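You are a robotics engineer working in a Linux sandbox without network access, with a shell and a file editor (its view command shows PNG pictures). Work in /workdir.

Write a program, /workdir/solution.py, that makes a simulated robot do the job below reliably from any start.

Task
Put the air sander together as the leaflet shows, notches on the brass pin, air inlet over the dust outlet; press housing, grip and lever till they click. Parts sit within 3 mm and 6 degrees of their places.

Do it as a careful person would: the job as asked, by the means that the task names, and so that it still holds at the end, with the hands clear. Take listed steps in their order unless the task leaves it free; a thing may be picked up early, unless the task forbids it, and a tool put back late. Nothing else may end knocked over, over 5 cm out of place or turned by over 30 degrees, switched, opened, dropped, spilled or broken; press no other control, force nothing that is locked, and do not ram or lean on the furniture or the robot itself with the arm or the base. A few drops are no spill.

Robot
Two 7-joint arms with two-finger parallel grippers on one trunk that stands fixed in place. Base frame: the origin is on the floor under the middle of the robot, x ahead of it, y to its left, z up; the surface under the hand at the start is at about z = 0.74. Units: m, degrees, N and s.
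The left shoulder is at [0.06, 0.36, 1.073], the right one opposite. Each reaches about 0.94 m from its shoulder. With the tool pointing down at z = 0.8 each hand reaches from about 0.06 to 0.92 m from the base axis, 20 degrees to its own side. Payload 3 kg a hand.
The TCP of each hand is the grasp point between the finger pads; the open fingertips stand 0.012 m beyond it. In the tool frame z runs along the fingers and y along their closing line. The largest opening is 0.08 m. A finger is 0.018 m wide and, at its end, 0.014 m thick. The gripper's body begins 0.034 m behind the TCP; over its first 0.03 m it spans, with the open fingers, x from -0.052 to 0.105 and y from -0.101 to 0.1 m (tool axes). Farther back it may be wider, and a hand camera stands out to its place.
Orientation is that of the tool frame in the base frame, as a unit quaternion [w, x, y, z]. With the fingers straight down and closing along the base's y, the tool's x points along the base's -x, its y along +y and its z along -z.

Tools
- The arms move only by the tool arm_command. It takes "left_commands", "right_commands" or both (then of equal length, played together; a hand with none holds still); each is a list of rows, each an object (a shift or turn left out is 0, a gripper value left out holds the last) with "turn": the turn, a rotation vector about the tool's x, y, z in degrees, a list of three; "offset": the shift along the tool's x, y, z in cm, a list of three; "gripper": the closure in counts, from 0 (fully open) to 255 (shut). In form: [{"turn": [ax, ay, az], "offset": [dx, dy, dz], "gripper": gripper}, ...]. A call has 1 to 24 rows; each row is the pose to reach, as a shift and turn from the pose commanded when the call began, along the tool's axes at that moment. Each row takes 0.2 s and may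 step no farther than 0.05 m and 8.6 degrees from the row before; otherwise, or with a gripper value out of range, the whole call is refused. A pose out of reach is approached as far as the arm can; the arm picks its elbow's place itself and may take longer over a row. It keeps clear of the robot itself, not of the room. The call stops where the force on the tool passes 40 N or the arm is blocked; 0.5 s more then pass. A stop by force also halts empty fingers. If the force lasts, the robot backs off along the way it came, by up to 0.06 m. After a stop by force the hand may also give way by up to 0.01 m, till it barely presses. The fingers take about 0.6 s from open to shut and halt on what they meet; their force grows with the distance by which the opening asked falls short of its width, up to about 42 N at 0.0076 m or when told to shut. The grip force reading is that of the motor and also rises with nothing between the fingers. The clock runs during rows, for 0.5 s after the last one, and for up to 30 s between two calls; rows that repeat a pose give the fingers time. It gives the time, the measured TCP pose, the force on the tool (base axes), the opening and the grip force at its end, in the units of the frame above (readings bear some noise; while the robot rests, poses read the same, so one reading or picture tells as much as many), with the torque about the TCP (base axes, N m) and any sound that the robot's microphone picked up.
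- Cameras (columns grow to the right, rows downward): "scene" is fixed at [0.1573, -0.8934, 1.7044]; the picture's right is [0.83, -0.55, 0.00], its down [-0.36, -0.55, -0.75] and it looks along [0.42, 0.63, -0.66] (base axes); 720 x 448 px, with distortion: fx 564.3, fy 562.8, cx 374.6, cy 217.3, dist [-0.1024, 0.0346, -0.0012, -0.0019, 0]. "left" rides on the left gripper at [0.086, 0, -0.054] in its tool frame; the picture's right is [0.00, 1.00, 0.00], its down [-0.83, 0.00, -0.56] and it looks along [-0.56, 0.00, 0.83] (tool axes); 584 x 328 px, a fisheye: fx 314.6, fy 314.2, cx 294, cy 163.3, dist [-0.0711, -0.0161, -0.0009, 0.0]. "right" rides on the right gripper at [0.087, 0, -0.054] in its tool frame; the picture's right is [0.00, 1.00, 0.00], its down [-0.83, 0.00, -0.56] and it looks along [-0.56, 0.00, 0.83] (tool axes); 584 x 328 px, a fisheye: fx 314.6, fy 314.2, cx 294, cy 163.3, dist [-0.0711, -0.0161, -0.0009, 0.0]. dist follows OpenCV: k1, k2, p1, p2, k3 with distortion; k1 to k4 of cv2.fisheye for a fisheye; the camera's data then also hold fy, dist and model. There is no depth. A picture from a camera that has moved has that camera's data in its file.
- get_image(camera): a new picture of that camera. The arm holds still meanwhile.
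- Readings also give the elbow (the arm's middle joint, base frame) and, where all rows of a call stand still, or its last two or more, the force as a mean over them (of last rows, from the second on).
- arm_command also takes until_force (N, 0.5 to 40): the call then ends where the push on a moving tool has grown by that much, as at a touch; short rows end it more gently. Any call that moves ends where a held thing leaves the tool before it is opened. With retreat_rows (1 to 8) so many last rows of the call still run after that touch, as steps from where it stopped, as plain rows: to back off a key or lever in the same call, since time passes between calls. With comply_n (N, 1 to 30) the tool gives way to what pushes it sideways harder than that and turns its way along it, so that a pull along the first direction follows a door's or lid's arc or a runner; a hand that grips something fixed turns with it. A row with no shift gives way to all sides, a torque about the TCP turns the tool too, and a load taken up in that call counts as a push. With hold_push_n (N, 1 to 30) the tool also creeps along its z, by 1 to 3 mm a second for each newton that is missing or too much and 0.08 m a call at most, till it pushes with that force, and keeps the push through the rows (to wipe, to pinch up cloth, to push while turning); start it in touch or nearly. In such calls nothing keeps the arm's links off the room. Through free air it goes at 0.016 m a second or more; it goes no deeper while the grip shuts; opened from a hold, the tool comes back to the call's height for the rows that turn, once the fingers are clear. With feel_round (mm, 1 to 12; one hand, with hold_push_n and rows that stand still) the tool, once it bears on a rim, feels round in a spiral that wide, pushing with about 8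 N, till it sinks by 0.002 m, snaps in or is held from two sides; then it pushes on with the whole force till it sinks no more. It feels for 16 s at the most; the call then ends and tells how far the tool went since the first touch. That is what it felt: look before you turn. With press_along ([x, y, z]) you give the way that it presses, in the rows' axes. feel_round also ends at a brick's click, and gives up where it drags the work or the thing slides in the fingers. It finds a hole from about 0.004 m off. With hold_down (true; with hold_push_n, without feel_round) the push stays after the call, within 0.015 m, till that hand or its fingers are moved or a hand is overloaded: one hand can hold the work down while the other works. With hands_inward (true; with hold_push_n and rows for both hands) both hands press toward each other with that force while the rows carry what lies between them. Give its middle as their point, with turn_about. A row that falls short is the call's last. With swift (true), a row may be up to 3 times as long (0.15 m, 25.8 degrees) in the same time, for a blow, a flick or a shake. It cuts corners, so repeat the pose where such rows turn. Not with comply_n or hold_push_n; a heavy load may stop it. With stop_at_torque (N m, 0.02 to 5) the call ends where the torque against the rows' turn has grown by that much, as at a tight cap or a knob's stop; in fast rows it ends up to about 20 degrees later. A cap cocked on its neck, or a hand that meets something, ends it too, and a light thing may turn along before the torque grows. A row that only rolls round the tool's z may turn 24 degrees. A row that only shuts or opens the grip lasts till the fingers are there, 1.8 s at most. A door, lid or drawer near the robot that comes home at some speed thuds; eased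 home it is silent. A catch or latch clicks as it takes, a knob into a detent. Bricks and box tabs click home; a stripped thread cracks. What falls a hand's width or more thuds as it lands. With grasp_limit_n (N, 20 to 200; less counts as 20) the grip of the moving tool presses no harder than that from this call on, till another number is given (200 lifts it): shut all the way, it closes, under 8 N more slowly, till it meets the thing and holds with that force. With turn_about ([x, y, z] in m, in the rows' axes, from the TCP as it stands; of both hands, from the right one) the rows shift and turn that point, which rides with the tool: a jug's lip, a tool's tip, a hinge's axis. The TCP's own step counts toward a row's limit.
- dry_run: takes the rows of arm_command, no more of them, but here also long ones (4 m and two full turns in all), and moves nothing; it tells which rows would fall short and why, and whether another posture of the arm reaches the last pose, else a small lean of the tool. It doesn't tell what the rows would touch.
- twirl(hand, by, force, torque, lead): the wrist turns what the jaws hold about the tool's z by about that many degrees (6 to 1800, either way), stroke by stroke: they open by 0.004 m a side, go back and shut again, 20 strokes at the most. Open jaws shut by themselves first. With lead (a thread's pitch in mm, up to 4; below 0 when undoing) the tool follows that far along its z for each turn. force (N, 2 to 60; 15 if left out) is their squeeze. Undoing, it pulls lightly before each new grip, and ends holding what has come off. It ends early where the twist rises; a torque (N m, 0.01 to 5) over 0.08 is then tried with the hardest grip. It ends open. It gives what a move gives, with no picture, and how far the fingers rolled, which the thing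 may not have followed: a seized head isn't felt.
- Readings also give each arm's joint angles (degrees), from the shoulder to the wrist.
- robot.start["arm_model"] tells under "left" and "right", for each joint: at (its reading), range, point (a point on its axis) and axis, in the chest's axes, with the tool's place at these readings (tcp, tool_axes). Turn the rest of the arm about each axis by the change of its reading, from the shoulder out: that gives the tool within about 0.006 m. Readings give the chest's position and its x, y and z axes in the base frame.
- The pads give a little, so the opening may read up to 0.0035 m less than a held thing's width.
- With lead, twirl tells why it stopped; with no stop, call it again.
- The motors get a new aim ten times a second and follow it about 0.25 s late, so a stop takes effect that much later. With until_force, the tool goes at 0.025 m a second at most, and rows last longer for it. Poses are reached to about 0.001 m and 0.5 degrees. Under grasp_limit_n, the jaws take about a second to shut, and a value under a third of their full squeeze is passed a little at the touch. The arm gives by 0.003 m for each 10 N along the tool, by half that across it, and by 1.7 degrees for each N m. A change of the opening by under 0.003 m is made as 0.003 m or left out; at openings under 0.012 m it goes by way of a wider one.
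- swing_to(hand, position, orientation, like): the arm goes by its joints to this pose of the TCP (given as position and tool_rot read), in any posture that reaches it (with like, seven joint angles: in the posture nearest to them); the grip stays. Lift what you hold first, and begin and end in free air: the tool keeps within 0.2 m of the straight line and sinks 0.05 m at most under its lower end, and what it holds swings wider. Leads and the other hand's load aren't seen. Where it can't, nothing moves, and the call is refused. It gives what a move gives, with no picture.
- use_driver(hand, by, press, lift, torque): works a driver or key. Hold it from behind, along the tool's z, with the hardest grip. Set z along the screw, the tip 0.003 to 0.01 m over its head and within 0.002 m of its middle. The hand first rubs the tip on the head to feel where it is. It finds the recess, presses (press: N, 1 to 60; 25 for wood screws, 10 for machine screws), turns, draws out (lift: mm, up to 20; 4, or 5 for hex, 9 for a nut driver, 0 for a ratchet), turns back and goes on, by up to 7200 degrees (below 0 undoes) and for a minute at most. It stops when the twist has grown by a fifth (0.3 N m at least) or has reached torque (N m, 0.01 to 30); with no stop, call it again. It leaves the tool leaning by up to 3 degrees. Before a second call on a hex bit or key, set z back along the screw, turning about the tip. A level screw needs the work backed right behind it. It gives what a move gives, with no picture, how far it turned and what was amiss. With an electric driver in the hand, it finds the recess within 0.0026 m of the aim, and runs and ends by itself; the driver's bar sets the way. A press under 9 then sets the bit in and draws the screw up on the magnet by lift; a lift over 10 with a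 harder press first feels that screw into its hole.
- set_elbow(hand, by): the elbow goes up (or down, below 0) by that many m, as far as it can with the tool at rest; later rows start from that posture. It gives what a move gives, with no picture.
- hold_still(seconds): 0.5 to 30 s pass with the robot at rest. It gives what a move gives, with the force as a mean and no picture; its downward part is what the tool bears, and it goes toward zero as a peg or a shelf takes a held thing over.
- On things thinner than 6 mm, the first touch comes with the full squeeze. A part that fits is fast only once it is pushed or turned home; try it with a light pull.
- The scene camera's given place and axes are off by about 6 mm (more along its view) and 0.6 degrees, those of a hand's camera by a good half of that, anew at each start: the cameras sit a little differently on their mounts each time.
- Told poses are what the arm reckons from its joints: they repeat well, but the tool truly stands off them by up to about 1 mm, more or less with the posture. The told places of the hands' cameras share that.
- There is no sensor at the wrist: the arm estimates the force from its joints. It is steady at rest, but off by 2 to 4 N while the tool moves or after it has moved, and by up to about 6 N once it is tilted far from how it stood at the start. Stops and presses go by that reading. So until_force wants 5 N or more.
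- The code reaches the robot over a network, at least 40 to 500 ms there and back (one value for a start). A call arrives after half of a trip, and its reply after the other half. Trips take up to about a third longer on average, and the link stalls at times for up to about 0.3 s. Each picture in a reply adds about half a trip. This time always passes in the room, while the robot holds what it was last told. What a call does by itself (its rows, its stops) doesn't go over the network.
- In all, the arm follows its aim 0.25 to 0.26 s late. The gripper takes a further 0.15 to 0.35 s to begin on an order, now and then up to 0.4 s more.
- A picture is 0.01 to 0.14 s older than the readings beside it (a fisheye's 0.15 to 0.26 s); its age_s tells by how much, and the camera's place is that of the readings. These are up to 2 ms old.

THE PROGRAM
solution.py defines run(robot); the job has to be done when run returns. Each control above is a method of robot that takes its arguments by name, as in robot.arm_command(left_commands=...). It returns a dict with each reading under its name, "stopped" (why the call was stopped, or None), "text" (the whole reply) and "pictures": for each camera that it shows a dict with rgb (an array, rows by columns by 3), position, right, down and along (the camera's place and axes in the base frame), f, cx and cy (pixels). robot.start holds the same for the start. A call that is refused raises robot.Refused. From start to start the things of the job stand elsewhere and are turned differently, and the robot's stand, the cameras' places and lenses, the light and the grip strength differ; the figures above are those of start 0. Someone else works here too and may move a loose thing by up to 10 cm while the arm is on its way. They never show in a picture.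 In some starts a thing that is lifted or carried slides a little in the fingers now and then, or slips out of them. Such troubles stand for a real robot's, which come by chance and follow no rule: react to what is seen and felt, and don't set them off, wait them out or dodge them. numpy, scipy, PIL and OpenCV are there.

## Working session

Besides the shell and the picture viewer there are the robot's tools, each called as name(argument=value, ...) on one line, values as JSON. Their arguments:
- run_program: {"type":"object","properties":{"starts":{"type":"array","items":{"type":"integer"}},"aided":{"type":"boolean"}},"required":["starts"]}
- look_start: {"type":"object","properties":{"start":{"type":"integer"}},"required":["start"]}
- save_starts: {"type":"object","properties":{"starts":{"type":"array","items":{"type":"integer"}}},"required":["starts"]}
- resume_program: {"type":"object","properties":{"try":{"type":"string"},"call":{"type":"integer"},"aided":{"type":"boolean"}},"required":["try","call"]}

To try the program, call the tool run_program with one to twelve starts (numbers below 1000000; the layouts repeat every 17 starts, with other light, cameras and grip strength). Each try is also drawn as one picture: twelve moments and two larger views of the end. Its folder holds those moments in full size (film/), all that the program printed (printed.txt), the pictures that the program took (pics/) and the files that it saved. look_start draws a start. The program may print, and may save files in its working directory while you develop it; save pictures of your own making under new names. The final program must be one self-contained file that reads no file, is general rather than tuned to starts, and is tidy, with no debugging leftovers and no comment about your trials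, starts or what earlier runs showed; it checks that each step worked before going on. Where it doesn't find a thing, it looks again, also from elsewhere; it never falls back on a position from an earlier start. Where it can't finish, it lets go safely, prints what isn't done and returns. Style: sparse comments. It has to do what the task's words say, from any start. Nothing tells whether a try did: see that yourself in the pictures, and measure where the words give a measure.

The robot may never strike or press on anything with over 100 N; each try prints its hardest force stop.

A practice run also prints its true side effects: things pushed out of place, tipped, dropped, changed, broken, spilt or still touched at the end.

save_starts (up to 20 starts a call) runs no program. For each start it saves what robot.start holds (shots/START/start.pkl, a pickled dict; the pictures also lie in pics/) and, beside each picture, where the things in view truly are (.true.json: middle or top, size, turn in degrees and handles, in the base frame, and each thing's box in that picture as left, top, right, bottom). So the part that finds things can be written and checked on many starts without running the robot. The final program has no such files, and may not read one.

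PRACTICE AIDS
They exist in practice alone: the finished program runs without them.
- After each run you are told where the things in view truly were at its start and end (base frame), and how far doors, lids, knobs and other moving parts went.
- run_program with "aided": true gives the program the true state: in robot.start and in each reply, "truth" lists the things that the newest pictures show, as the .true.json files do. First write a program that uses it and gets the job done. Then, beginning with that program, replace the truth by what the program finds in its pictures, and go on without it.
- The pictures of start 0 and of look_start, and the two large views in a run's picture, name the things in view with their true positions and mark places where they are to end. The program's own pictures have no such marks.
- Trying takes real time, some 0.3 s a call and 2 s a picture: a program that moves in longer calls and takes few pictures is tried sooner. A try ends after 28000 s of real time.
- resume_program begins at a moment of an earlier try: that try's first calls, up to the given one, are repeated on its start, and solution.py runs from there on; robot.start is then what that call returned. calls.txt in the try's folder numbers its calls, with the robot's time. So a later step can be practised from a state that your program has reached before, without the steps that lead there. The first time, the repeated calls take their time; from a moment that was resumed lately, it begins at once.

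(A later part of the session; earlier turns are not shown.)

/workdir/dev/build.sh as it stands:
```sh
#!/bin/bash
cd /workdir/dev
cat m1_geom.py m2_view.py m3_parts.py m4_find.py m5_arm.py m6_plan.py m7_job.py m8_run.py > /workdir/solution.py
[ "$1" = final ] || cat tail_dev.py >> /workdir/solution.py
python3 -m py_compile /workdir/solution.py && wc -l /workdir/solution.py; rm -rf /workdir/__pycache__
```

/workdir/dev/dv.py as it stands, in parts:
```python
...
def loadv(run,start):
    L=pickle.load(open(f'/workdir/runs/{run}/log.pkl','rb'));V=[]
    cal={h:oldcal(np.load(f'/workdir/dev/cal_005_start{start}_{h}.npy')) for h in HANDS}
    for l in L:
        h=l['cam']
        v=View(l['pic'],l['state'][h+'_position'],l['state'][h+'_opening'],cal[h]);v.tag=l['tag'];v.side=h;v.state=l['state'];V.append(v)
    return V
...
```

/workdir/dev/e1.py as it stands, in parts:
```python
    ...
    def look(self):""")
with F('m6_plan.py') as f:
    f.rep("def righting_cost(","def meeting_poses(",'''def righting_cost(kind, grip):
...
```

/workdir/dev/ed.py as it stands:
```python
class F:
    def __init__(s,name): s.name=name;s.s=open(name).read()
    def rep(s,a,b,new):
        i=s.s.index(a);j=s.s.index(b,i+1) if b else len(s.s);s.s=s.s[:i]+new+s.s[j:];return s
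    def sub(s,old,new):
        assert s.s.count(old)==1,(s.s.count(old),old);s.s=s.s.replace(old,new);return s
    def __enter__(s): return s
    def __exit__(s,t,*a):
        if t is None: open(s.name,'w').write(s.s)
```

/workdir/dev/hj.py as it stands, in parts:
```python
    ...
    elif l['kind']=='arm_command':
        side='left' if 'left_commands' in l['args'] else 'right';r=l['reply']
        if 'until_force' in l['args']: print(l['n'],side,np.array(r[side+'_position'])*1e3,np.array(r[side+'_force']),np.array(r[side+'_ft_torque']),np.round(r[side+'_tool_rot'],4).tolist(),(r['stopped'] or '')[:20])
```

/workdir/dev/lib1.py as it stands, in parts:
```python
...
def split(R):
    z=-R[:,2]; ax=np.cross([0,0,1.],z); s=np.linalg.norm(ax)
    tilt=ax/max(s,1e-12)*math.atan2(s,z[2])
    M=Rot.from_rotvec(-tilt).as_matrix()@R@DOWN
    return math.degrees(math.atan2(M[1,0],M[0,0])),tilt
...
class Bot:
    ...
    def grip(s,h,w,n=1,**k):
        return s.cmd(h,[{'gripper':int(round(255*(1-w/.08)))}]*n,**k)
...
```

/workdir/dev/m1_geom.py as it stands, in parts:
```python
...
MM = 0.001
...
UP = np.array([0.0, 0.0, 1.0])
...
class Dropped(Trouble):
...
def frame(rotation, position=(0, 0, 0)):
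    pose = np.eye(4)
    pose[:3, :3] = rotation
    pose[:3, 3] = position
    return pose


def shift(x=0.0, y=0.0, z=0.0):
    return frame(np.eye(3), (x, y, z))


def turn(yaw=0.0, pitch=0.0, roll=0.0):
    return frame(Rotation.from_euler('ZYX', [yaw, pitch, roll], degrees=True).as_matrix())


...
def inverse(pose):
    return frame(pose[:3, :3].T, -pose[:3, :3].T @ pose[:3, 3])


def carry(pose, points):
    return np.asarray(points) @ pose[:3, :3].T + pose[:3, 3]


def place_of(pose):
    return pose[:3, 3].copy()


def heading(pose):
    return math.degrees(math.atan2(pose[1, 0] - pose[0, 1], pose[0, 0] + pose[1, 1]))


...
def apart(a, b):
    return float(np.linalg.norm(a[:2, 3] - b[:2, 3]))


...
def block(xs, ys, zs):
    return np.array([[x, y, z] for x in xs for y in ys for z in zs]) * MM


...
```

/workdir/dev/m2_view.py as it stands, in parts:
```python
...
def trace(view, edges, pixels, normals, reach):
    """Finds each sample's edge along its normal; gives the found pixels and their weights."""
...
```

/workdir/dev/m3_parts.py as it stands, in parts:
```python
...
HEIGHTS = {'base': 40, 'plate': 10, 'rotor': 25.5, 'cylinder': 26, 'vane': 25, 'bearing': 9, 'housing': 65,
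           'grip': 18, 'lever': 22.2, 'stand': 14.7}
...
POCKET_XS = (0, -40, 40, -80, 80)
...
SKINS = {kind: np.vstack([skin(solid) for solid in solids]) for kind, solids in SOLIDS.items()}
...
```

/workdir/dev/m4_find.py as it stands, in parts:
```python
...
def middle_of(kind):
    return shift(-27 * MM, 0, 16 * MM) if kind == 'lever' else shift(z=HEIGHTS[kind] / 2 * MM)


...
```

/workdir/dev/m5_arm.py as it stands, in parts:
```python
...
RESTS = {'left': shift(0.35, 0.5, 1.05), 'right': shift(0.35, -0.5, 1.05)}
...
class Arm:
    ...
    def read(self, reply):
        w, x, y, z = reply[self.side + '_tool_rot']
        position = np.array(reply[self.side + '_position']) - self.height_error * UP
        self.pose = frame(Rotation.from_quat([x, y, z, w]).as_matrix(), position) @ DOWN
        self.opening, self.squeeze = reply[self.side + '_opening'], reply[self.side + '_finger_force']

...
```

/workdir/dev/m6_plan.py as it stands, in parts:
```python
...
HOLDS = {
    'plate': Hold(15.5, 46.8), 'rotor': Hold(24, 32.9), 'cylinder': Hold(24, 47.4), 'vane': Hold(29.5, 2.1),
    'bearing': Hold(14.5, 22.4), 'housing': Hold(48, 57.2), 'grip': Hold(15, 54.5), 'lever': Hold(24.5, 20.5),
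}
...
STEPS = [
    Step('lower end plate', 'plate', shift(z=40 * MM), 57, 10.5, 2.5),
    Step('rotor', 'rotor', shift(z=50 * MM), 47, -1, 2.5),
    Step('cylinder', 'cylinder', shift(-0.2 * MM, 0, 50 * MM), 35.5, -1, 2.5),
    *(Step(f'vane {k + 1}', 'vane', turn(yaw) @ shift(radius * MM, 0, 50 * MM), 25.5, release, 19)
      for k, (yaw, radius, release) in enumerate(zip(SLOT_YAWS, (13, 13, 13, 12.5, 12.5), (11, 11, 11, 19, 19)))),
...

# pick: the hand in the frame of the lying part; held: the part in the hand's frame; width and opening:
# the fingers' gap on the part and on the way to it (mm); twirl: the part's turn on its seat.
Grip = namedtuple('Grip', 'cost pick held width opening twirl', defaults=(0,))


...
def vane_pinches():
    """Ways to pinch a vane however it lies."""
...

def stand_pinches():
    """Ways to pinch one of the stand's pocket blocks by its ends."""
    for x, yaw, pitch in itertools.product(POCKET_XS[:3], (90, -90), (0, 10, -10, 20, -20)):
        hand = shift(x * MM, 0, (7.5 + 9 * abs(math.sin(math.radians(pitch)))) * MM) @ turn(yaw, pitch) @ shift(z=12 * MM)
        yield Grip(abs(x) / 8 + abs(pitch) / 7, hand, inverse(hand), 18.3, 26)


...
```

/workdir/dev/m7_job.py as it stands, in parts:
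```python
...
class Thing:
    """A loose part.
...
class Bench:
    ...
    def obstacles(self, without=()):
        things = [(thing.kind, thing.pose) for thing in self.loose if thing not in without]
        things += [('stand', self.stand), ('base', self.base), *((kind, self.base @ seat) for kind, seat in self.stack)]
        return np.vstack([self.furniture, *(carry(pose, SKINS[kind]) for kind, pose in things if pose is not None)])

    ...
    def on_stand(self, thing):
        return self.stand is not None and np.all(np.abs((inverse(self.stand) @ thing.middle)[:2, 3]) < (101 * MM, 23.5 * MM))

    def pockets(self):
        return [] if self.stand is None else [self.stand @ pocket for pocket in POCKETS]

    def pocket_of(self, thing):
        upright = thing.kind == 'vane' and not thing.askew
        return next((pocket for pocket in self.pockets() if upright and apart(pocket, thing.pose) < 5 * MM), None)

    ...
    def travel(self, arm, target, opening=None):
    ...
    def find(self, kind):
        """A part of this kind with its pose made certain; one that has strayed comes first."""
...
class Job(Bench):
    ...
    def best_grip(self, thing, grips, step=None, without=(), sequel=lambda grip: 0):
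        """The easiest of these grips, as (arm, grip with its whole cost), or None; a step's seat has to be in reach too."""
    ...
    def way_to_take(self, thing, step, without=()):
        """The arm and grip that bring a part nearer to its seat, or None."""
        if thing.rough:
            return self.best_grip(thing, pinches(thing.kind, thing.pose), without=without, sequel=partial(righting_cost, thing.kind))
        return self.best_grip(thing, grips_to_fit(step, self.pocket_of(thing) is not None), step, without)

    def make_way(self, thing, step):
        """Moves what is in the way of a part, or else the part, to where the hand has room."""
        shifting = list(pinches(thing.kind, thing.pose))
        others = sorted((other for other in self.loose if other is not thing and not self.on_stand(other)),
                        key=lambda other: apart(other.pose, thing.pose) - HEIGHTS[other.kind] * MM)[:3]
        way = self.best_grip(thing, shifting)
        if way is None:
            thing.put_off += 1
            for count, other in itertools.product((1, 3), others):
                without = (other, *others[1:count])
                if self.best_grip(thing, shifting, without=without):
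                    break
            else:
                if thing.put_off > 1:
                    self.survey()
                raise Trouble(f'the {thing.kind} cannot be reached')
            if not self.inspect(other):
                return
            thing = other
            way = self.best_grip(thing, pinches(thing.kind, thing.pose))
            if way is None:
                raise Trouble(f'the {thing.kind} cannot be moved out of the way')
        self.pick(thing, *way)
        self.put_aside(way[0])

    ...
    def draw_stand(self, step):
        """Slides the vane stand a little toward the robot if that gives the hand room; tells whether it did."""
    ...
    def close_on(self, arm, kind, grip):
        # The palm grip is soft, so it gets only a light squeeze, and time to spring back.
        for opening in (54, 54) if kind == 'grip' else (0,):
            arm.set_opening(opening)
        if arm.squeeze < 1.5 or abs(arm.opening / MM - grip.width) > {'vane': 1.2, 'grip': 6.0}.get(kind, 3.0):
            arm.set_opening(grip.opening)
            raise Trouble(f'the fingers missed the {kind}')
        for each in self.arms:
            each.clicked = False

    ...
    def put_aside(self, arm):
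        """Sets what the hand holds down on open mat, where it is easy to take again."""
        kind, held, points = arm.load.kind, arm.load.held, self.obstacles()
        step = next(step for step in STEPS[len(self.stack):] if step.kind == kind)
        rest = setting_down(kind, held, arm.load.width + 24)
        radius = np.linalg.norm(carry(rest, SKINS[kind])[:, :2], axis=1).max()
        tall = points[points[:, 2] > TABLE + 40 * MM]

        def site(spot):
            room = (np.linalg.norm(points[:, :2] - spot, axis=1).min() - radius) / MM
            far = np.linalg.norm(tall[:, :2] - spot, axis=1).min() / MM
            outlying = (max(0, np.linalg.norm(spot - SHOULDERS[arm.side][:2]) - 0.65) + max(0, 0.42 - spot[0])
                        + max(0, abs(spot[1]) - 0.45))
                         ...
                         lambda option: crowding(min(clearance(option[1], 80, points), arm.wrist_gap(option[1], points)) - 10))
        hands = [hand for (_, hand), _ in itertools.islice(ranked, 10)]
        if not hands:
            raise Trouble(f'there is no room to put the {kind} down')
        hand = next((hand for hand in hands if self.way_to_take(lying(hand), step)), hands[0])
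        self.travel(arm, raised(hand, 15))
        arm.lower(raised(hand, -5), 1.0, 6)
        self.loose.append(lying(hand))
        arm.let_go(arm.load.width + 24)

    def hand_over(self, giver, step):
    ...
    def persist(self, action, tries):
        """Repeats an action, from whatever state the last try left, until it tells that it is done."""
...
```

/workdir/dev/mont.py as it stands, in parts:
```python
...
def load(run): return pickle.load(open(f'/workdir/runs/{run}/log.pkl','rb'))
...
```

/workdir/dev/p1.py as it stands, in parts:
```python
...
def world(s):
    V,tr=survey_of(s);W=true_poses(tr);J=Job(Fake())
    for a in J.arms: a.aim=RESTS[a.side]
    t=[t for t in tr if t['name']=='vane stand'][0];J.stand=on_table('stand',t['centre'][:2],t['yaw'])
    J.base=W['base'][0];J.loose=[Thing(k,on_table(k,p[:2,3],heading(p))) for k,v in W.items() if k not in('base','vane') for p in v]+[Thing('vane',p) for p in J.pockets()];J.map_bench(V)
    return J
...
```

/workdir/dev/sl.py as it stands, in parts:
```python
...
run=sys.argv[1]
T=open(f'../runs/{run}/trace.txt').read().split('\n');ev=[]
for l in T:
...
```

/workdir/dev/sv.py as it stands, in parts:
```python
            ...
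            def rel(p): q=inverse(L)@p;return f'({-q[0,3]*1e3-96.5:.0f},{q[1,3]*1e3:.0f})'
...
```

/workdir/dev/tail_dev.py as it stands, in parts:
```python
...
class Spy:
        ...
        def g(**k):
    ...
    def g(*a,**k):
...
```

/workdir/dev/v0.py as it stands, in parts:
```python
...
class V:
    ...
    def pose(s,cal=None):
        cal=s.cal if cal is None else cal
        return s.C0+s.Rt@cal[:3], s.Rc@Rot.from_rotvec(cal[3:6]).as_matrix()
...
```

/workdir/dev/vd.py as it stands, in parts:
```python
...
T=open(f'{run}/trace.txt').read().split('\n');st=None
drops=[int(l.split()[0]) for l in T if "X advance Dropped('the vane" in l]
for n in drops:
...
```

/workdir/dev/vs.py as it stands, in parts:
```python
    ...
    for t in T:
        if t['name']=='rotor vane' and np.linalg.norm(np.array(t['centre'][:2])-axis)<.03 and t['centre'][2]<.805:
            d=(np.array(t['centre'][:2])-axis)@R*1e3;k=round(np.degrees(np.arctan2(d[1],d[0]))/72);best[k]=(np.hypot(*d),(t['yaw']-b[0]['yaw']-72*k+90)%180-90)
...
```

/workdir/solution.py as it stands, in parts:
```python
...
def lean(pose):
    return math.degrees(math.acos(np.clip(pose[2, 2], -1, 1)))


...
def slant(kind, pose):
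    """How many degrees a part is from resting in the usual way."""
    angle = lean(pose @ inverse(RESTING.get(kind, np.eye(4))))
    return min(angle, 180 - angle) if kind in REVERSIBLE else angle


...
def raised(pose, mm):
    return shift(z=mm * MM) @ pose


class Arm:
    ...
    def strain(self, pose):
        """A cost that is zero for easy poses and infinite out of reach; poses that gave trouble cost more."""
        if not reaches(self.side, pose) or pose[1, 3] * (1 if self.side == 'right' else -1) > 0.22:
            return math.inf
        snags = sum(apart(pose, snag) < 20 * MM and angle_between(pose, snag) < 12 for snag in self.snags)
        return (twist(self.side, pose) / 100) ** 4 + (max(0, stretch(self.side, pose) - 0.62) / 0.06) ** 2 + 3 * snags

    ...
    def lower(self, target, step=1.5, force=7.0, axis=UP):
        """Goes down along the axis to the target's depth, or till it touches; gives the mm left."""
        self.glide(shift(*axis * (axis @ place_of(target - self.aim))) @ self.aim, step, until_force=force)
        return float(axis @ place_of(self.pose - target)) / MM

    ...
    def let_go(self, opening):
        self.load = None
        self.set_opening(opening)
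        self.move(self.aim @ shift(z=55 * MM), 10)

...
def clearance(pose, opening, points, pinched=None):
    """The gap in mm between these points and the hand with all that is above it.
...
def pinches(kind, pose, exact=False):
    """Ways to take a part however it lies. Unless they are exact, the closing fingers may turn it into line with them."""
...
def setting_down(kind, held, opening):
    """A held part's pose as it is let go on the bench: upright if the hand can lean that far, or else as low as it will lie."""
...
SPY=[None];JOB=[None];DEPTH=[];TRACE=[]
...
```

```bash
cd /workdir/dev; ls ../runs | sed 's/_start.*//' | sort | uniq -c | tr '\n' ' '; cat > q3.py <<'EOF'
from dv import *
import glob
for d in sorted(glob.glob('/workdir/runs/*/trace.txt')):
    run=d.split('/')[-2];T=open(d).read().split('\n');seen=set()
    ev=[(int(l.split()[0]),'CHAOS' if 'CHAOS' in l else l.split()[2]) for l in T if ("X " in l and "Dropped('the vane" in l) or 'CHAOS drop vane' in l]
    if not ev: continue
    L=pickle.load(open(d.replace('trace.txt','log.pkl'),'rb'))
    for n,w in ev:
        if any(abs(n-s)<4 for s in seen): continue
        seen.add(n)
        pics=[l for l in L if l['kind']=='pic' and l['n']>n and l.get('stand') is not None][:8]
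        rep=[l for l in L if l['kind']!='pic' and l['n']<=n][-1]
        side='left' if 'left_commands' in rep['args'] or rep['args'].get('hand')=='left' else 'right'
        h=np.array(rep['reply'][side+'_position'])
        out=None
        for l in pics:
            for t in l['truth'] or []:
                if t['name']=='rotor vane' and 20<t['tilt']<160: out=(carry(inverse(l['stand']),np.array(t['centre']))*1e3,t['tilt'],carry(inverse(l['stand']),h)*1e3)
            if out: break
        print(run,n,w,*( (np.round(out[0]),out[1],'hand',np.round(out[2])) if out else ('-',np.round(h*1e3))))
EOF
python3 q3.py
```

```text
      1 002       1 003       1 004       3 005       1 006       2 007       1 009       1 010       9 011       8 012       4 013       1 014      12 015       4 016      12 017       4 018       1 019       8 020       1 021       4 022      12 023      12 024       1 025      12 026      12 027      12 028       1 029       1 030 017_start10 336 pick - [ 463. -151.  810.]
017_start11 608 aim_point - [453. 160. 941.]
017_start13 203 aim_point - [ 705. -147.  856.]
017_start13 580 aim_point - [586. -75. 941.]
017_start13 673 pick - [ 679. -305.  816.]
017_start15 280 aim_point - [738. -74. 940.]
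017_start7 443 aim_point - [417. 191. 850.]
017_start9 949 put_aside - [418.  85. 940.]
017_start9 1087 put_aside - [424.  81. 941.]
020_start11 296 CHAOS [106. 139.   1.] 90 hand [136. 186. 200.]
020_start11 443 CHAOS [226. 287.   1.] 90 hand [160. 224. 200.]
020_start15 467 CHAOS [ 22. 167.   1.] 90 hand [232. 103. 200.]
020_start16 299 put_aside - [441.  67. 819.]
020_start7 270 pick [89. 44.  1.] 90 hand [76. -0. 77.]
020_start7 305 CHAOS [89. 44.  1.] 90 hand [134.  72. 201.]
020_start7 501 CHAOS [122. 115.   1.] 90 hand [184. 186. 200.]
020_start7 593 CHAOS [-66.  79.   1.] 90 hand [ 11.  74. 201.]
020_start8 373 CHAOS [113.  71.   1.] 90 hand [218.  66. 201.]
020_start8 509 CHAOS [129.  79.   1.] 90 hand [241.  46. 201.]
020_start9 331 CHAOS [121.  45.   1.] 90 hand [171. 109. 200.]
022_start13 347 pick [68. 62.  1.] 90 hand [36. -0. 77.]
022_start13 381 CHAOS [68. 62.  1.] 90 hand [ 98.  64. 201.]
023_start17 280 CHAOS [67. 16. 11.] 90 hand [ 76.   3. 110.]
023_start17 451 CHAOS [-84.  27.   6.] 68 hand [-77.   3.  81.]
023_start19 208 CHAOS [81. 96.  1.] 90 hand [139. 210. 200.]
023_start19 315 CHAOS [60. 62.  1.] 90 hand [ 70.  68. 200.]
023_start20 279 CHAOS [140. 321.   1.] 90 hand [283. 244. 201.]
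023_start20 329 hand_over [269. 311.   1.] 90 hand [158. 315. 233.]
023_start20 447 CHAOS [-127.   17.    1.] 90 hand [-83.  -1. 183.]
023_start21 356 CHAOS [ 82. -27.   6.] 113 hand [ 84.  -0. 175.]
023_start22 310 CHAOS [17. 62.  1.] 90 hand [ 37.  -1. 167.]
023_start22 447 CHAOS - [ 798. -178.  836.]
023_start22 498 aim_point - [ 796. -218.  856.]
023_start23 380 aim_point [-260.  129.    1.] 90 hand [-248.  122.  110.]
023_start23 423 hand_over [ 83. 298.   1.] 90 hand [101. 318. 289.]
023_start23 515 pick - [ 818. -137.  808.]
023_start24 302 CHAOS - [ 798. -194.  839.]
023_start24 424 CHAOS - [ 816. -319.  830.]
023_start25 307 CHAOS [-21.  42.   1.] 90 hand [ 37.  -0. 103.]
023_start25 398 CHAOS - [ 681. -193.  837.]
023_start26 322 CHAOS - [ 591. -117.  939.]
023_start26 428 CHAOS - [ 697. -305.  890.]
023_start26 515 CHAOS - [ 694. -345.  822.]
023_start27 462 CHAOS [-117.   -0.    1.] 90 hand [-77.  -0. 111.]
023_start28 191 CHAOS [13. 31.  5.] 104 hand [ 85.   4. 172.]
023_start28 233 pick [12. 27.  6.] 110 hand [19. 45. 47.]
024_start51 361 aim_point [-19.  29.   5.] 90 hand [ 26.  40. 200.]
026_start66 376 pick - [ 840. -269.  816.]
027_start85 287 aim_point [-35.  34.   5.] 105 hand [-38.   7. 200.]
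```

```bash
cd /workdir/dev; mkdir -p bak2; cp m*_*.py bak2/; python3 - <<'EOF'
from ed import F
with F('m6_plan.py') as f:
    f.sub("""# pick: the hand in the frame of the lying part; held: the part in the hand's frame; width and opening:
# the fingers' gap on the part and on the way to it (mm); twirl: the part's turn on its seat.
Grip = namedtuple('Grip', 'cost pick held width opening twirl', defaults=(0,))""",
"""# pick: the hand in the frame of the lying part; held: the part in the hand's frame; width and opening:
# the fingers' gap on the part and on the way to it (mm); twirl: the part's turn on its seat;
# play: how much wider the gap may stay where the part's lie in the fingers is left to chance.
Grip = namedtuple('Grip', 'cost pick held width opening twirl play', defaults=(0, 0))""")
    f.sub("""def stand_pinches():""",
'''def scoops(pose, first_yaw):
    """Ways to get hold of a fallen vane by whatever part of it is free, with the fingertips level."""
    points = carry(pose, block(np.linspace(-4.9, 4.9, 5), (-1.4, 1.4), np.linspace(0, 25, 11)))
    foot = shift(*points.mean(0)[:2], points[:, 2].min())
    for yaw, pitch in itertools.product(first_yaw + np.arange(0, 360, 15), (0, 12, -12, 24, -24)):
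        tips = foot @ turn(yaw) @ shift(z=9 * abs(math.sin(math.radians(pitch))) * MM) @ turn(0, pitch)
        skew = math.degrees(math.acos(min(1.0, np.abs(pose[:3, [0, 2]].T @ tips[:3, 1]).max())))
        for along, up in itertools.product(range(-18, 19, 2), (0, 3, 6)):
            hand = shift(*turn(yaw)[:2, 0] * along * MM, up * MM) @ tips @ shift(z=12 * MM)
            x, y, z = carry(inverse(hand), points).T / MM
            caught = (np.abs(x) < 8) & (z > -10.7)
            if caught.sum() > 7 and np.ptp(x[caught]) > 3:
                middle = (y[caught].min() + y[caught].max()) / 2
                opening = 2 * np.abs(y[np.abs(x) < 11] - middle).max() + 9
                pick = inverse(pose) @ hand @ shift(0, middle * MM)
                cost = 4 + abs(pitch) / 8 + skew / 10 + up / 2 + 60 / caught.sum()
                yield Grip(cost, pick, inverse(pick), HOLDS['vane'].width, opening, play=opening - 7)


def stand_pinches():''')
EOF
cat > q4.py <<'EOF'
from p1 import *
import sys
rng=np.random.default_rng(int(sys.argv[1]))
PTS=carry(inverse(middle_of('vane')),block(np.linspace(-4.9,4.9,6),(-1.4,1.4),np.linspace(0,25,14)))
TILTS=np.array([(turn(0,p,r)@turn(0,90)@turn(90))[:3,:3] for p in range(-45,46,3) for r in range(-45,46,5)])
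def rest(filled):
    while True:
        c=np.array([rng.uniform(-110,110),rng.uniform(-45,45),0])*MM;R=turn(rng.uniform(0,360))[:3,:3]@TILTS
        P=(PTS@R.transpose(0,2,1)+c)/MM;x,y,z=P[...,0],P[...,1],P[...,2]
        h=np.where((abs(x)<101)&(abs(y)<23.5),6.,0)
        for k,px in enumerate(POCKET_XS):
            h=np.where((abs(x-px)<9.5)&(abs(y)<6),14.7,h)
            if filled[k]: h=np.where((abs(x-px)<4.9)&(abs(y)<1.4),31,h)
        H=(h-z).max(1);k=H.argmin()
        if H[k]<17: return frame(R[k],c+H[k]*MM*UP)@inverse(middle_of('vane'))
def way(J,th,grips):
    if J.best_grip(th,grips): return 1
    others=sorted((o for o in J.loose if o is not th and not J.on_stand(o)),key=lambda o:apart(o.pose,th.pose)-HEIGHTS[o.kind]*MM)[:3]
    return 2 if J.best_grip(th,grips,without=others) else 0
tot=np.zeros((2,3),int)
for s in range(34,51)[int(sys.argv[1])%2::2]:
    J=world(s);J.loose=[t for t in J.loose if t.kind not in('rotor','cylinder')];J.loose.remove([t for t in J.loose if t.kind=='plate'][0])
    J.stack=[(t.kind,t.seat) for t in STEPS[:3]]
    def grasp(th,arm,g):
        arm.aim=arm.pose=th.pose@g.pick
        def glide(t,*a,**k): arm.aim=arm.pose=t
        arm.glide=glide;arm.set_opening=lambda *a:0;arm.move=lambda *a:setattr(arm,'aim',RESTS[arm.side])
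        return g.held
    J.grasp=grasp
    ws=[J.way_to_take(t,STEPS[3]) for t in J.loose if t.kind=='vane']
    if any(w is None or w[1].cost>15 for w in ws): J.draw_stand(STEPS[3])
    rest_=[t for t in J.loose if t.kind!='vane'];line='';t0=time.time()
    for i in range(int(sys.argv[2])):
        filled=rng.random(5)<.4;rel=rest(filled);th=Thing('vane',J.stand@rel)
        J.loose=rest_+[Thing('vane',p) for p,f in zip(J.pockets(),filled) if f]
        if np.linalg.norm(J.obstacles()[:,None,:2]-th.middle[:2,3],axis=2).min()>-1 and min(np.linalg.norm(np.vstack([J.furniture,*[carry(t.pose,SKINS[t.kind]) for t in rest_],carry(J.base,SKINS['base'])])[:,:2]-th.middle[:2,3],axis=1))<13*MM: continue
        J.loose.append(th);P=list(vane_pinches())
        a=way(J,th,P);b=1 if a==1 else way(J,th,P+list(scoops(th.pose,heading(J.stand))))
        tot[0,a]+=1;tot[1,b]+=1;line+=f' {a}{b}'+(str(np.round(place_of(rel@middle_of("vane"))*1e3).astype(int)).replace(' ',',') if b==0 else '')
    print(s%17,f'drawn {J.drawn:.0f}',line,f'{time.time()-t0:.0f}s',flush=True)
print(tot)
EOF
(timeout 560 python3 q4.py 0 14 > q4a.txt 2>&1 &) ; timeout 560 python3 q4.py 1 14 > q4b.txt 2>&1; sleep 20; cat q4a.txt q4b.txt
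```

```text
0 drawn 28  11 01 11 11 11 11 11 11 11 01 11 11 01 2s
2 drawn 0  11 11 11 01 11 01 11 11 11 11 01 01 11 11 3s
4 drawn 0  11 11 11 11 01 11 11 11 11 11 01 11 11 11 3s
6 drawn 14  11 11 01 11 01 11 11 21 01 11 11 21 6s
8 drawn 0  11 11 11 11 11 11 11 11 11 11 11 11 11 11 1s
10 drawn 0  11 11 11 11 11 11 11 11 11 11 11 11 11 11 1s
12 drawn 0  11 11 11 11 21 11 11 11 11 11 11 11 11 1s
14 drawn 32  11 11 11 11 21 11 11 11 11 11 11 11 01 11 3s
16 drawn 0  11 11 11 11 11 11 11 11 11 11 11 11 11 11 0s
[[ 13 105   4]
 [  0 122   0]]
1 drawn 0  11 11 11 11 11 11 11 11 11 11 11 11 11 11 1s
3 drawn 0  11 11 11 11 01 11 11 11 11 11 11 01 01 11 4s
5 drawn 0  21 11 11 11 11 11 11 01 11 11 11 11 11 11 3s
7 drawn 0  11 11 11 11 11 11 11 11 11 11 11 11 11 11 0s
9 drawn 0  11 11 11 11 21 11 01 11 11 11 11 11 11 11 2s
11 drawn 0  11 11 11 01 01 11 11 01 01 11 11 11 11 11 4s
13 drawn 0  11 11 11 11 11 11 11 11 11 11 11 11 11 01 1s
15 drawn 0  11 01 00[-109,,,,1,,,,1] 11 11 11 11 11 11 11 11 11 11 2s
[[ 12  97   2]
 [  1 110   0]]
```

```bash
cd /workdir/dev; python3 - <<'EOF'
from ed import F
with F('m7_job.py') as f:
    f.sub("""        shifting = list(pinches(thing.kind, thing.pose))
""","""        shifting = list(pinches(thing.kind, thing.pose))
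        if thing.kind == 'vane' and thing.askew:
            shifting += scoops(thing.pose, 0 if self.stand is None else heading(self.stand))
""")
    f.sub("""        if arm.squeeze < 1.5 or abs(arm.opening / MM - grip.width) > {'vane': 1.2, 'grip': 6.0}.get(kind, 3.0):
""","""        slack = {'vane': 1.2, 'grip': 6.0}.get(kind, 3.0)
        if arm.squeeze < 1.5 or not -slack < arm.opening / MM - grip.width < slack + grip.play:
""")
    f.sub("""        kind, held, points = arm.load.kind, arm.load.held, self.obstacles()
""","""        kind, held, points, opening = arm.load.kind, arm.load.held, self.obstacles(), arm.opening / MM + 24
""")
    f.sub("rest = setting_down(kind, held, arm.load.width + 24)","rest = setting_down(kind, held, opening)")
    f.sub("""        arm.let_go(arm.load.width + 24)
""","""        arm.let_go(opening)
""")
EOF
cat > drill2.py <<'EOF'

# ---- drill: vanes are laid on and against the stand, and fetched again
def work(self):
    self.persist(self.prepare,4);step=STEPS[3]
    rng=np.random.default_rng(int(abs(self.arms[0].mounting[0])*1e9)%100000+SEED)
    def stage():
        th=self.find('vane');way=self.way_to_take(th,step)
        if (way is None or way[1].cost>15) and self.on_stand(th) and self.draw_stand(step): return False
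        self.make_way(th,step);return any(t.kind=='vane' and t.staged for t in self.loose)
    self.persist(stage,6)
    for n in range(N):
        def lay():
            th=self.find('vane')
            if not th.askew:
                way=self.best_grip(th,[g for g in vane_pinches() if g.width>5]);self.pick(th,*way);arm=way[0]
                self.travel(arm,raised(th.pose,30)@way[1].pick@turn(0,20));arm.let_go(30);self.last_seen=place_of(th.pose);return False
            way=self.best_grip(th,[g for g in vane_pinches() if 5<g.width<12 and g.cost<3.1])
            if way is None: self.make_way(th,step);return False
            arm,g=way;pts=self.obstacles((th,));self.pick(th,arm,g)
            for _ in range(3000):
                y=rng.choice([-1,1])*(rng.uniform(22,32) if rng.random()<.7 else rng.uniform(5,22))
                for up in (7.5,11,17,22):
                    c=self.stand@shift(rng.uniform(-105,105)*MM,y*MM,up*MM)@turn(rng.uniform(0,360))
                    hand=c@turn(0,rng.uniform(-25,25))@inverse(shift(*place_of(arm.load.held@middle_of('vane'))))
                    if lean(hand)<30 and arm.strain(hand)<8 and clearance(hand,26,pts,2)>8 and np.linalg.norm(pts[:,None]-carry(hand@arm.load.held,SKINS['vane']),axis=2).min()>1.5*MM: break
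                else: continue
                break
            self.travel(arm,raised(hand,25));arm.lower(hand,1.5,6);arm.let_go(22);self.last_seen=place_of(hand);return True
        self.persist(lay,5)
        tries=[]
        def fetch():
            th=self.find('vane')
            if self.pocket_of(th) is not None: return True
            rel=inverse(self.stand)@th.middle
            tries.append(f'({rel[0,3]*1e3:.0f},{rel[1,3]*1e3:.0f},{rel[2,3]*1e3:.0f} t{90-slant("vane",th.pose):.0f})')
            if abs(rel[1,3])>.06 or abs(rel[0,3])>.14: tries.append('open');return True
            way=self.best_grip(th,scoops(th.pose,heading(self.stand)))
            if way is None: tries.append('noscoop');self.make_way(th,step);return False
            tries.append(f'c{way[1].cost:.0f}');self.pick(th,*way);tries.append(f'w{way[0].opening/MM:.1f}/{way[1].opening:.0f}');self.put_aside(way[0]);return True
        try: self.persist(fetch,6)
        except Trouble: print('FAILED',*tries);break
        print(n,SPY[0].n,*tries)
    self.stack=[(s.kind,s.seat) for s in STEPS]
Job.work=work
EOF
./build.sh; { echo "SEED=1;N=8"; cat drill2.py; } >> ../solution.py; python3 -m py_compile ../solution.py; rm -rf ../__pycache__
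```

```text
2377 /workdir/solution.py
```

run_program(starts=[6,0,14,3], aided=true)

```text
start 6: the program ran to its end; ended at 1756 s after 847 calls; force stops 0; side effects: none; picture: runs/031_start6/film.png
truly, at the start (base frame, m): sander base middle [0.653, 0.038, 0.788], turned -84.0 degrees; end plate middle [0.768, 0.02, 0.745], turned -166.0 degrees; end plate middle [0.492, 0.168, 0.745], turned 178.0 degrees; motor cylinder middle [0.734, 0.191, 0.753], turned 32.0 degrees; slotted rotor middle [0.587, 0.179, 0.753], turned -70.0 degrees; rotor vane middle [0.83, -0.053, 0.759], turned -88.0 degrees; rotor vane middle [0.831, -0.093, 0.759], turned -88.0 degrees; rotor vane middle [0.832, -0.133, 0.759], turned -88.0 degrees; rotor vane middle [0.833, -0.173, 0.759], turned -88.0 degrees; rotor vane middle [0.834, -0.213, 0.759], turned -88.0 degrees; ball bearing middle [0.713, 0.377, 0.744], turned -119.0 degrees; sander housing middle [0.705, -0.126, 0.774], turned -108.0 degrees; palm grip middle [0.832, 0.316, 0.749], turned -171.0 degrees; throttle lever middle [0.575, -0.202, 0.746], turned -104.0 degrees; lever rest middle [0.75, -0.235, 0.747], turned -90.0 degrees; vane stand middle [0.832, -0.133, 0.747], turned -88.0 degrees
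truly, at the end (base frame, m): sander base middle [0.653, 0.038, 0.788], turned -84.0 degrees; end plate middle [0.768, 0.02, 0.745], turned -166.0 degrees; end plate middle [0.492, 0.168, 0.745], turned 178.0 degrees; motor cylinder middle [0.734, 0.191, 0.753], turned 32.0 degrees; slotted rotor middle [0.587, 0.179, 0.753], turned -70.0 degrees; rotor vane middle [0.783, -0.129, 0.741], turned -17.0 degrees; rotor vane middle [0.79, -0.132, 0.747], turned 96.0 degrees; rotor vane middle [0.68, -0.138, 0.741], turned 0.0 degrees; rotor vane middle [0.82, -0.173, 0.759], turned -87.0 degrees; rotor vane middle [0.822, -0.213, 0.759], turned -87.0 degrees; ball bearing middle [0.713, 0.377, 0.744], turned -119.0 degrees; sander housing middle [0.613, -0.408, 0.774], turned -135.0 degrees; palm grip middle [0.832, 0.316, 0.749], turned -171.0 degrees; throttle lever middle [0.572, -0.199, 0.746], turned -100.0 degrees
the vane has slipped out of the fingers
0 229 (7,32,1 t0) noscoop
the right arm fell short
1 465
the right arm fell short
the hand met something on its way to the vane
the fingers missed the vane
the vane is not where it was
it has not worked after many tries
not fitted: lower end plate, rotor, cylinder, vane 1, vane 2, vane 3, vane 4, vane 5, upper end plate, bearing, housing, palm grip, lever
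calls 845 clock 1755.6

start 0: the program ran to its end; ended at 1469 s after 737 calls; force stops 0; side effects: none; picture: runs/031_start0/film.png
truly, at the start (base frame, m): sander base middle [0.656, -0.051, 0.788], turned -99.0 degrees; end plate middle [0.563, 0.099, 0.745], turned -100.0 degrees; end plate middle [0.541, 0.342, 0.745], turned 62.0 degrees; motor cylinder middle [0.654, 0.23, 0.753], turned -79.0 degrees; slotted rotor middle [0.746, 0.102, 0.753], turned -36.0 degrees; rotor vane middle [0.789, -0.114, 0.759], turned -89.0 degrees; rotor vane middle [0.79, -0.154, 0.759], turned -89.0 degrees; rotor vane middle [0.791, -0.194, 0.759], turned -89.0 degrees; rotor vane middle [0.792, -0.234, 0.759], turned -89.0 degrees; rotor vane middle [0.792, -0.274, 0.759], turned -89.0 degrees; ball bearing middle [0.737, 0.24, 0.744], turned 42.0 degrees; sander housing middle [0.502, -0.186, 0.774], turned 83.0 degrees; palm grip middle [0.802, 0.321, 0.749], turned 60.0 degrees; throttle lever middle [0.832, -0.37, 0.746], turned 162.0 degrees; lever rest middle [0.7, -0.285, 0.747], turned -90.0 degrees; vane stand middle [0.791, -0.194, 0.747], turned -89.0 degrees
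truly, at the end (base frame, m): sander base middle [0.656, -0.051, 0.788], turned -99.0 degrees; end plate middle [0.563, 0.099, 0.745], turned -100.0 degrees; end plate middle [0.541, 0.342, 0.745], turned 62.0 degrees; motor cylinder middle [0.654, 0.23, 0.753], turned -79.0 degrees; slotted rotor middle [0.746, 0.102, 0.753], turned -36.0 degrees; rotor vane middle [0.706, -0.407, 0.741], turned -45.0 degrees; rotor vane middle [0.789, -0.154, 0.759], turned -89.0 degrees; rotor vane middle [0.79, -0.194, 0.759], turned -89.0 degrees; rotor vane middle [0.791, -0.234, 0.759], turned -89.0 degrees; rotor vane middle [0.791, -0.274, 0.759], turned -89.0 degrees; ball bearing middle [0.737, 0.24, 0.744], turned 42.0 degrees; sander housing middle [0.502, -0.186, 0.774], turned 83.0 degrees; palm grip middle [0.802, 0.321, 0.749], turned 60.0 degrees; throttle lever middle [0.832, -0.37, 0.746], turned 162.0 degrees
0 217 (-77,-33,7 t16) c13 w8.3/33
1 290 (-37,-29,8 t23) c12 w8.6/24
2 362 (-36,28,6 t0) c9 w8.3/25
3 431 (-107,-23,1 t0) c12 w8.3/19
4 504 (8,31,6 t0) c8 w8.3/20
5 574 (-54,-29,7 t23) c10 w8.6/20
6 660 (28,27,6 t17) c9 w8.6/25
7 732 (10,31,6 t0) c9 w8.3/29
the sander is assembled
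calls 737 clock 1468.7

start 14: the program ran to its end; ended at 1413 s after 787 calls; force stops 0; side effects: none; picture: runs/031_start14/film.png
truly, at the start (base frame, m): sander base middle [0.675, -0.044, 0.788], turned -103.0 degrees; end plate middle [0.646, 0.106, 0.745], turned 151.0 degrees; end plate middle [0.801, 0.011, 0.745], turned 36.0 degrees; motor cylinder middle [0.901, 0.27, 0.753], turned 105.0 degrees; slotted rotor middle [0.857, 0.092, 0.753], turned 51.0 degrees; rotor vane middle [0.825, -0.191, 0.759], turned -81.0 degrees; rotor vane middle [0.831, -0.231, 0.759], turned -81.0 degrees; rotor vane middle [0.837, -0.27, 0.759], turned -81.0 degrees; rotor vane middle [0.843, -0.31, 0.759], turned -81.0 degrees; rotor vane middle [0.85, -0.349, 0.759], turned -81.0 degrees; ball bearing middle [0.738, 0.071, 0.744], turned -4.0 degrees; sander housing middle [0.656, -0.23, 0.774], turned 57.0 degrees; palm grip middle [0.563, 0.151, 0.749], turned -178.0 degrees; throttle lever middle [0.641, -0.402, 0.746], turned 124.0 degrees; lever rest middle [0.75, -0.385, 0.747], turned -90.0 degrees; vane stand middle [0.837, -0.27, 0.747], turned -81.0 degrees
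truly, at the end (base frame, m): sander base middle [0.675, -0.044, 0.788], turned -103.0 degrees; end plate middle [0.646, 0.106, 0.745], turned 151.0 degrees; end plate middle [0.801, 0.011, 0.745], turned 36.0 degrees; motor cylinder middle [0.901, 0.27, 0.753], turned 105.0 degrees; slotted rotor middle [0.857, 0.092, 0.753], turned 51.0 degrees; rotor vane middle [0.467, -0.096, 0.741], turned 178.0 degrees; rotor vane middle [0.838, -0.234, 0.759], turned -83.0 degrees; rotor vane middle [0.843, -0.273, 0.759], turned -83.0 degrees; rotor vane middle [0.847, -0.313, 0.759], turned -83.0 degrees; rotor vane middle [0.851, -0.353, 0.759], turned -84.0 degrees; ball bearing middle [0.738, 0.071, 0.744], turned -4.0 degrees; sander housing middle [0.656, -0.23, 0.774], turned 57.0 degrees; palm grip middle [0.563, 0.151, 0.749], turned -178.0 degrees; throttle lever middle [0.641, -0.402, 0.746], turned 124.0 degrees
0 215 (-67,28,7 t16) c8 w8.5/22
1 285 (-44,32,6 t14) c9 w8.6/20
2 359 (75,-26,8 t26) c12 w8.6/21
the fingers missed the vane
the hand met something on its way to the vane
3 466 (-42,-22,7 t0) c13 (-42,-22,7 t0) c16 w8.3/26
4 537 (97,49,1 t0) c9 w8.3/23
5 610 (45,30,1 t0) c11 w8.6/38
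the fingers missed the vane
6 704 (70,35,1 t0) c11 (73,35,1 t0) c10 w24.8/36
7 782 (59,27,7 t17) c10 w8.6/28
the sander is assembled
calls 787 clock 1413.4

start 3: the program ran to its end; ended at 1716 s after 887 calls; force stops 0; side effects: none; picture: runs/031_start3/film.png
truly, at the start (base frame, m): sander base middle [0.507, 0.096, 0.788], turned -49.0 degrees; end plate middle [0.799, 0.305, 0.745], turned -41.0 degrees; end plate middle [0.566, 0.25, 0.745], turned -25.0 degrees; motor cylinder middle [0.646, 0.044, 0.753], turned 97.0 degrees; slotted rotor middle [0.485, 0.319, 0.753], turned 104.0 degrees; rotor vane middle [0.751, -0.129, 0.759], turned -89.0 degrees; rotor vane middle [0.751, -0.169, 0.759], turned -89.0 degrees; rotor vane middle [0.751, -0.209, 0.759], turned -89.0 degrees; rotor vane middle [0.752, -0.249, 0.759], turned -89.0 degrees; rotor vane middle [0.752, -0.289, 0.759], turned -89.0 degrees; ball bearing middle [0.639, 0.131, 0.744], turned 48.0 degrees; sander housing middle [0.7, -0.041, 0.774], turned -4.0 degrees; palm grip middle [0.741, 0.211, 0.749], turned -156.0 degrees; throttle lever middle [0.614, -0.205, 0.746], turned 101.0 degrees; lever rest middle [0.65, -0.285, 0.747], turned -90.0 degrees; vane stand middle [0.751, -0.209, 0.747], turned -89.0 degrees
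truly, at the end (base frame, m): sander base middle [0.507, 0.096, 0.788], turned -49.0 degrees; end plate middle [0.799, 0.305, 0.745], turned -41.0 degrees; end plate middle [0.566, 0.25, 0.745], turned -25.0 degrees; motor cylinder middle [0.646, 0.044, 0.753], turned 97.0 degrees; slotted rotor middle [0.485, 0.319, 0.753], turned 104.0 degrees; rotor vane middle [0.513, -0.244, 0.741], turned 44.0 degrees; rotor vane middle [0.751, -0.169, 0.759], turned -90.0 degrees; rotor vane middle [0.752, -0.209, 0.759], turned -90.0 degrees; ball bearing middle [0.639, 0.131, 0.744], turned 48.0 degrees; sander housing middle [0.7, -0.041, 0.774], turned -4.0 degrees; palm grip middle [0.741, 0.211, 0.749], turned -156.0 degrees; throttle lever middle [0.614, -0.205, 0.746], turned 101.0 degrees
0 213 (-82,28,7 t19) c8 w8.7/21
the vane has slipped out of the fingers
the vane has slipped out of the fingers
1 362 (-59,29,7 t0) c8 w8.5/26
2 430 (-63,-27,7 t25) c7 w8.7/20
the vane has slipped out of the fingers
3 540 (-21,27,8 t25) c9 w8.5/30
4 613 (-79,29,7 t0) c11 w8.5/33
5 683 (47,29,1 t0) c27 w24.6/35
6 754 (31,34,1 t0) c6 w24.4/34
the vane has slipped out of the fingers
the fingers missed the vane
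7 883 (27,35,6 t6) c8 (34,27,1 t0) c8 w24.6/34
the sander is assembled
calls 887 clock 1716.0
```

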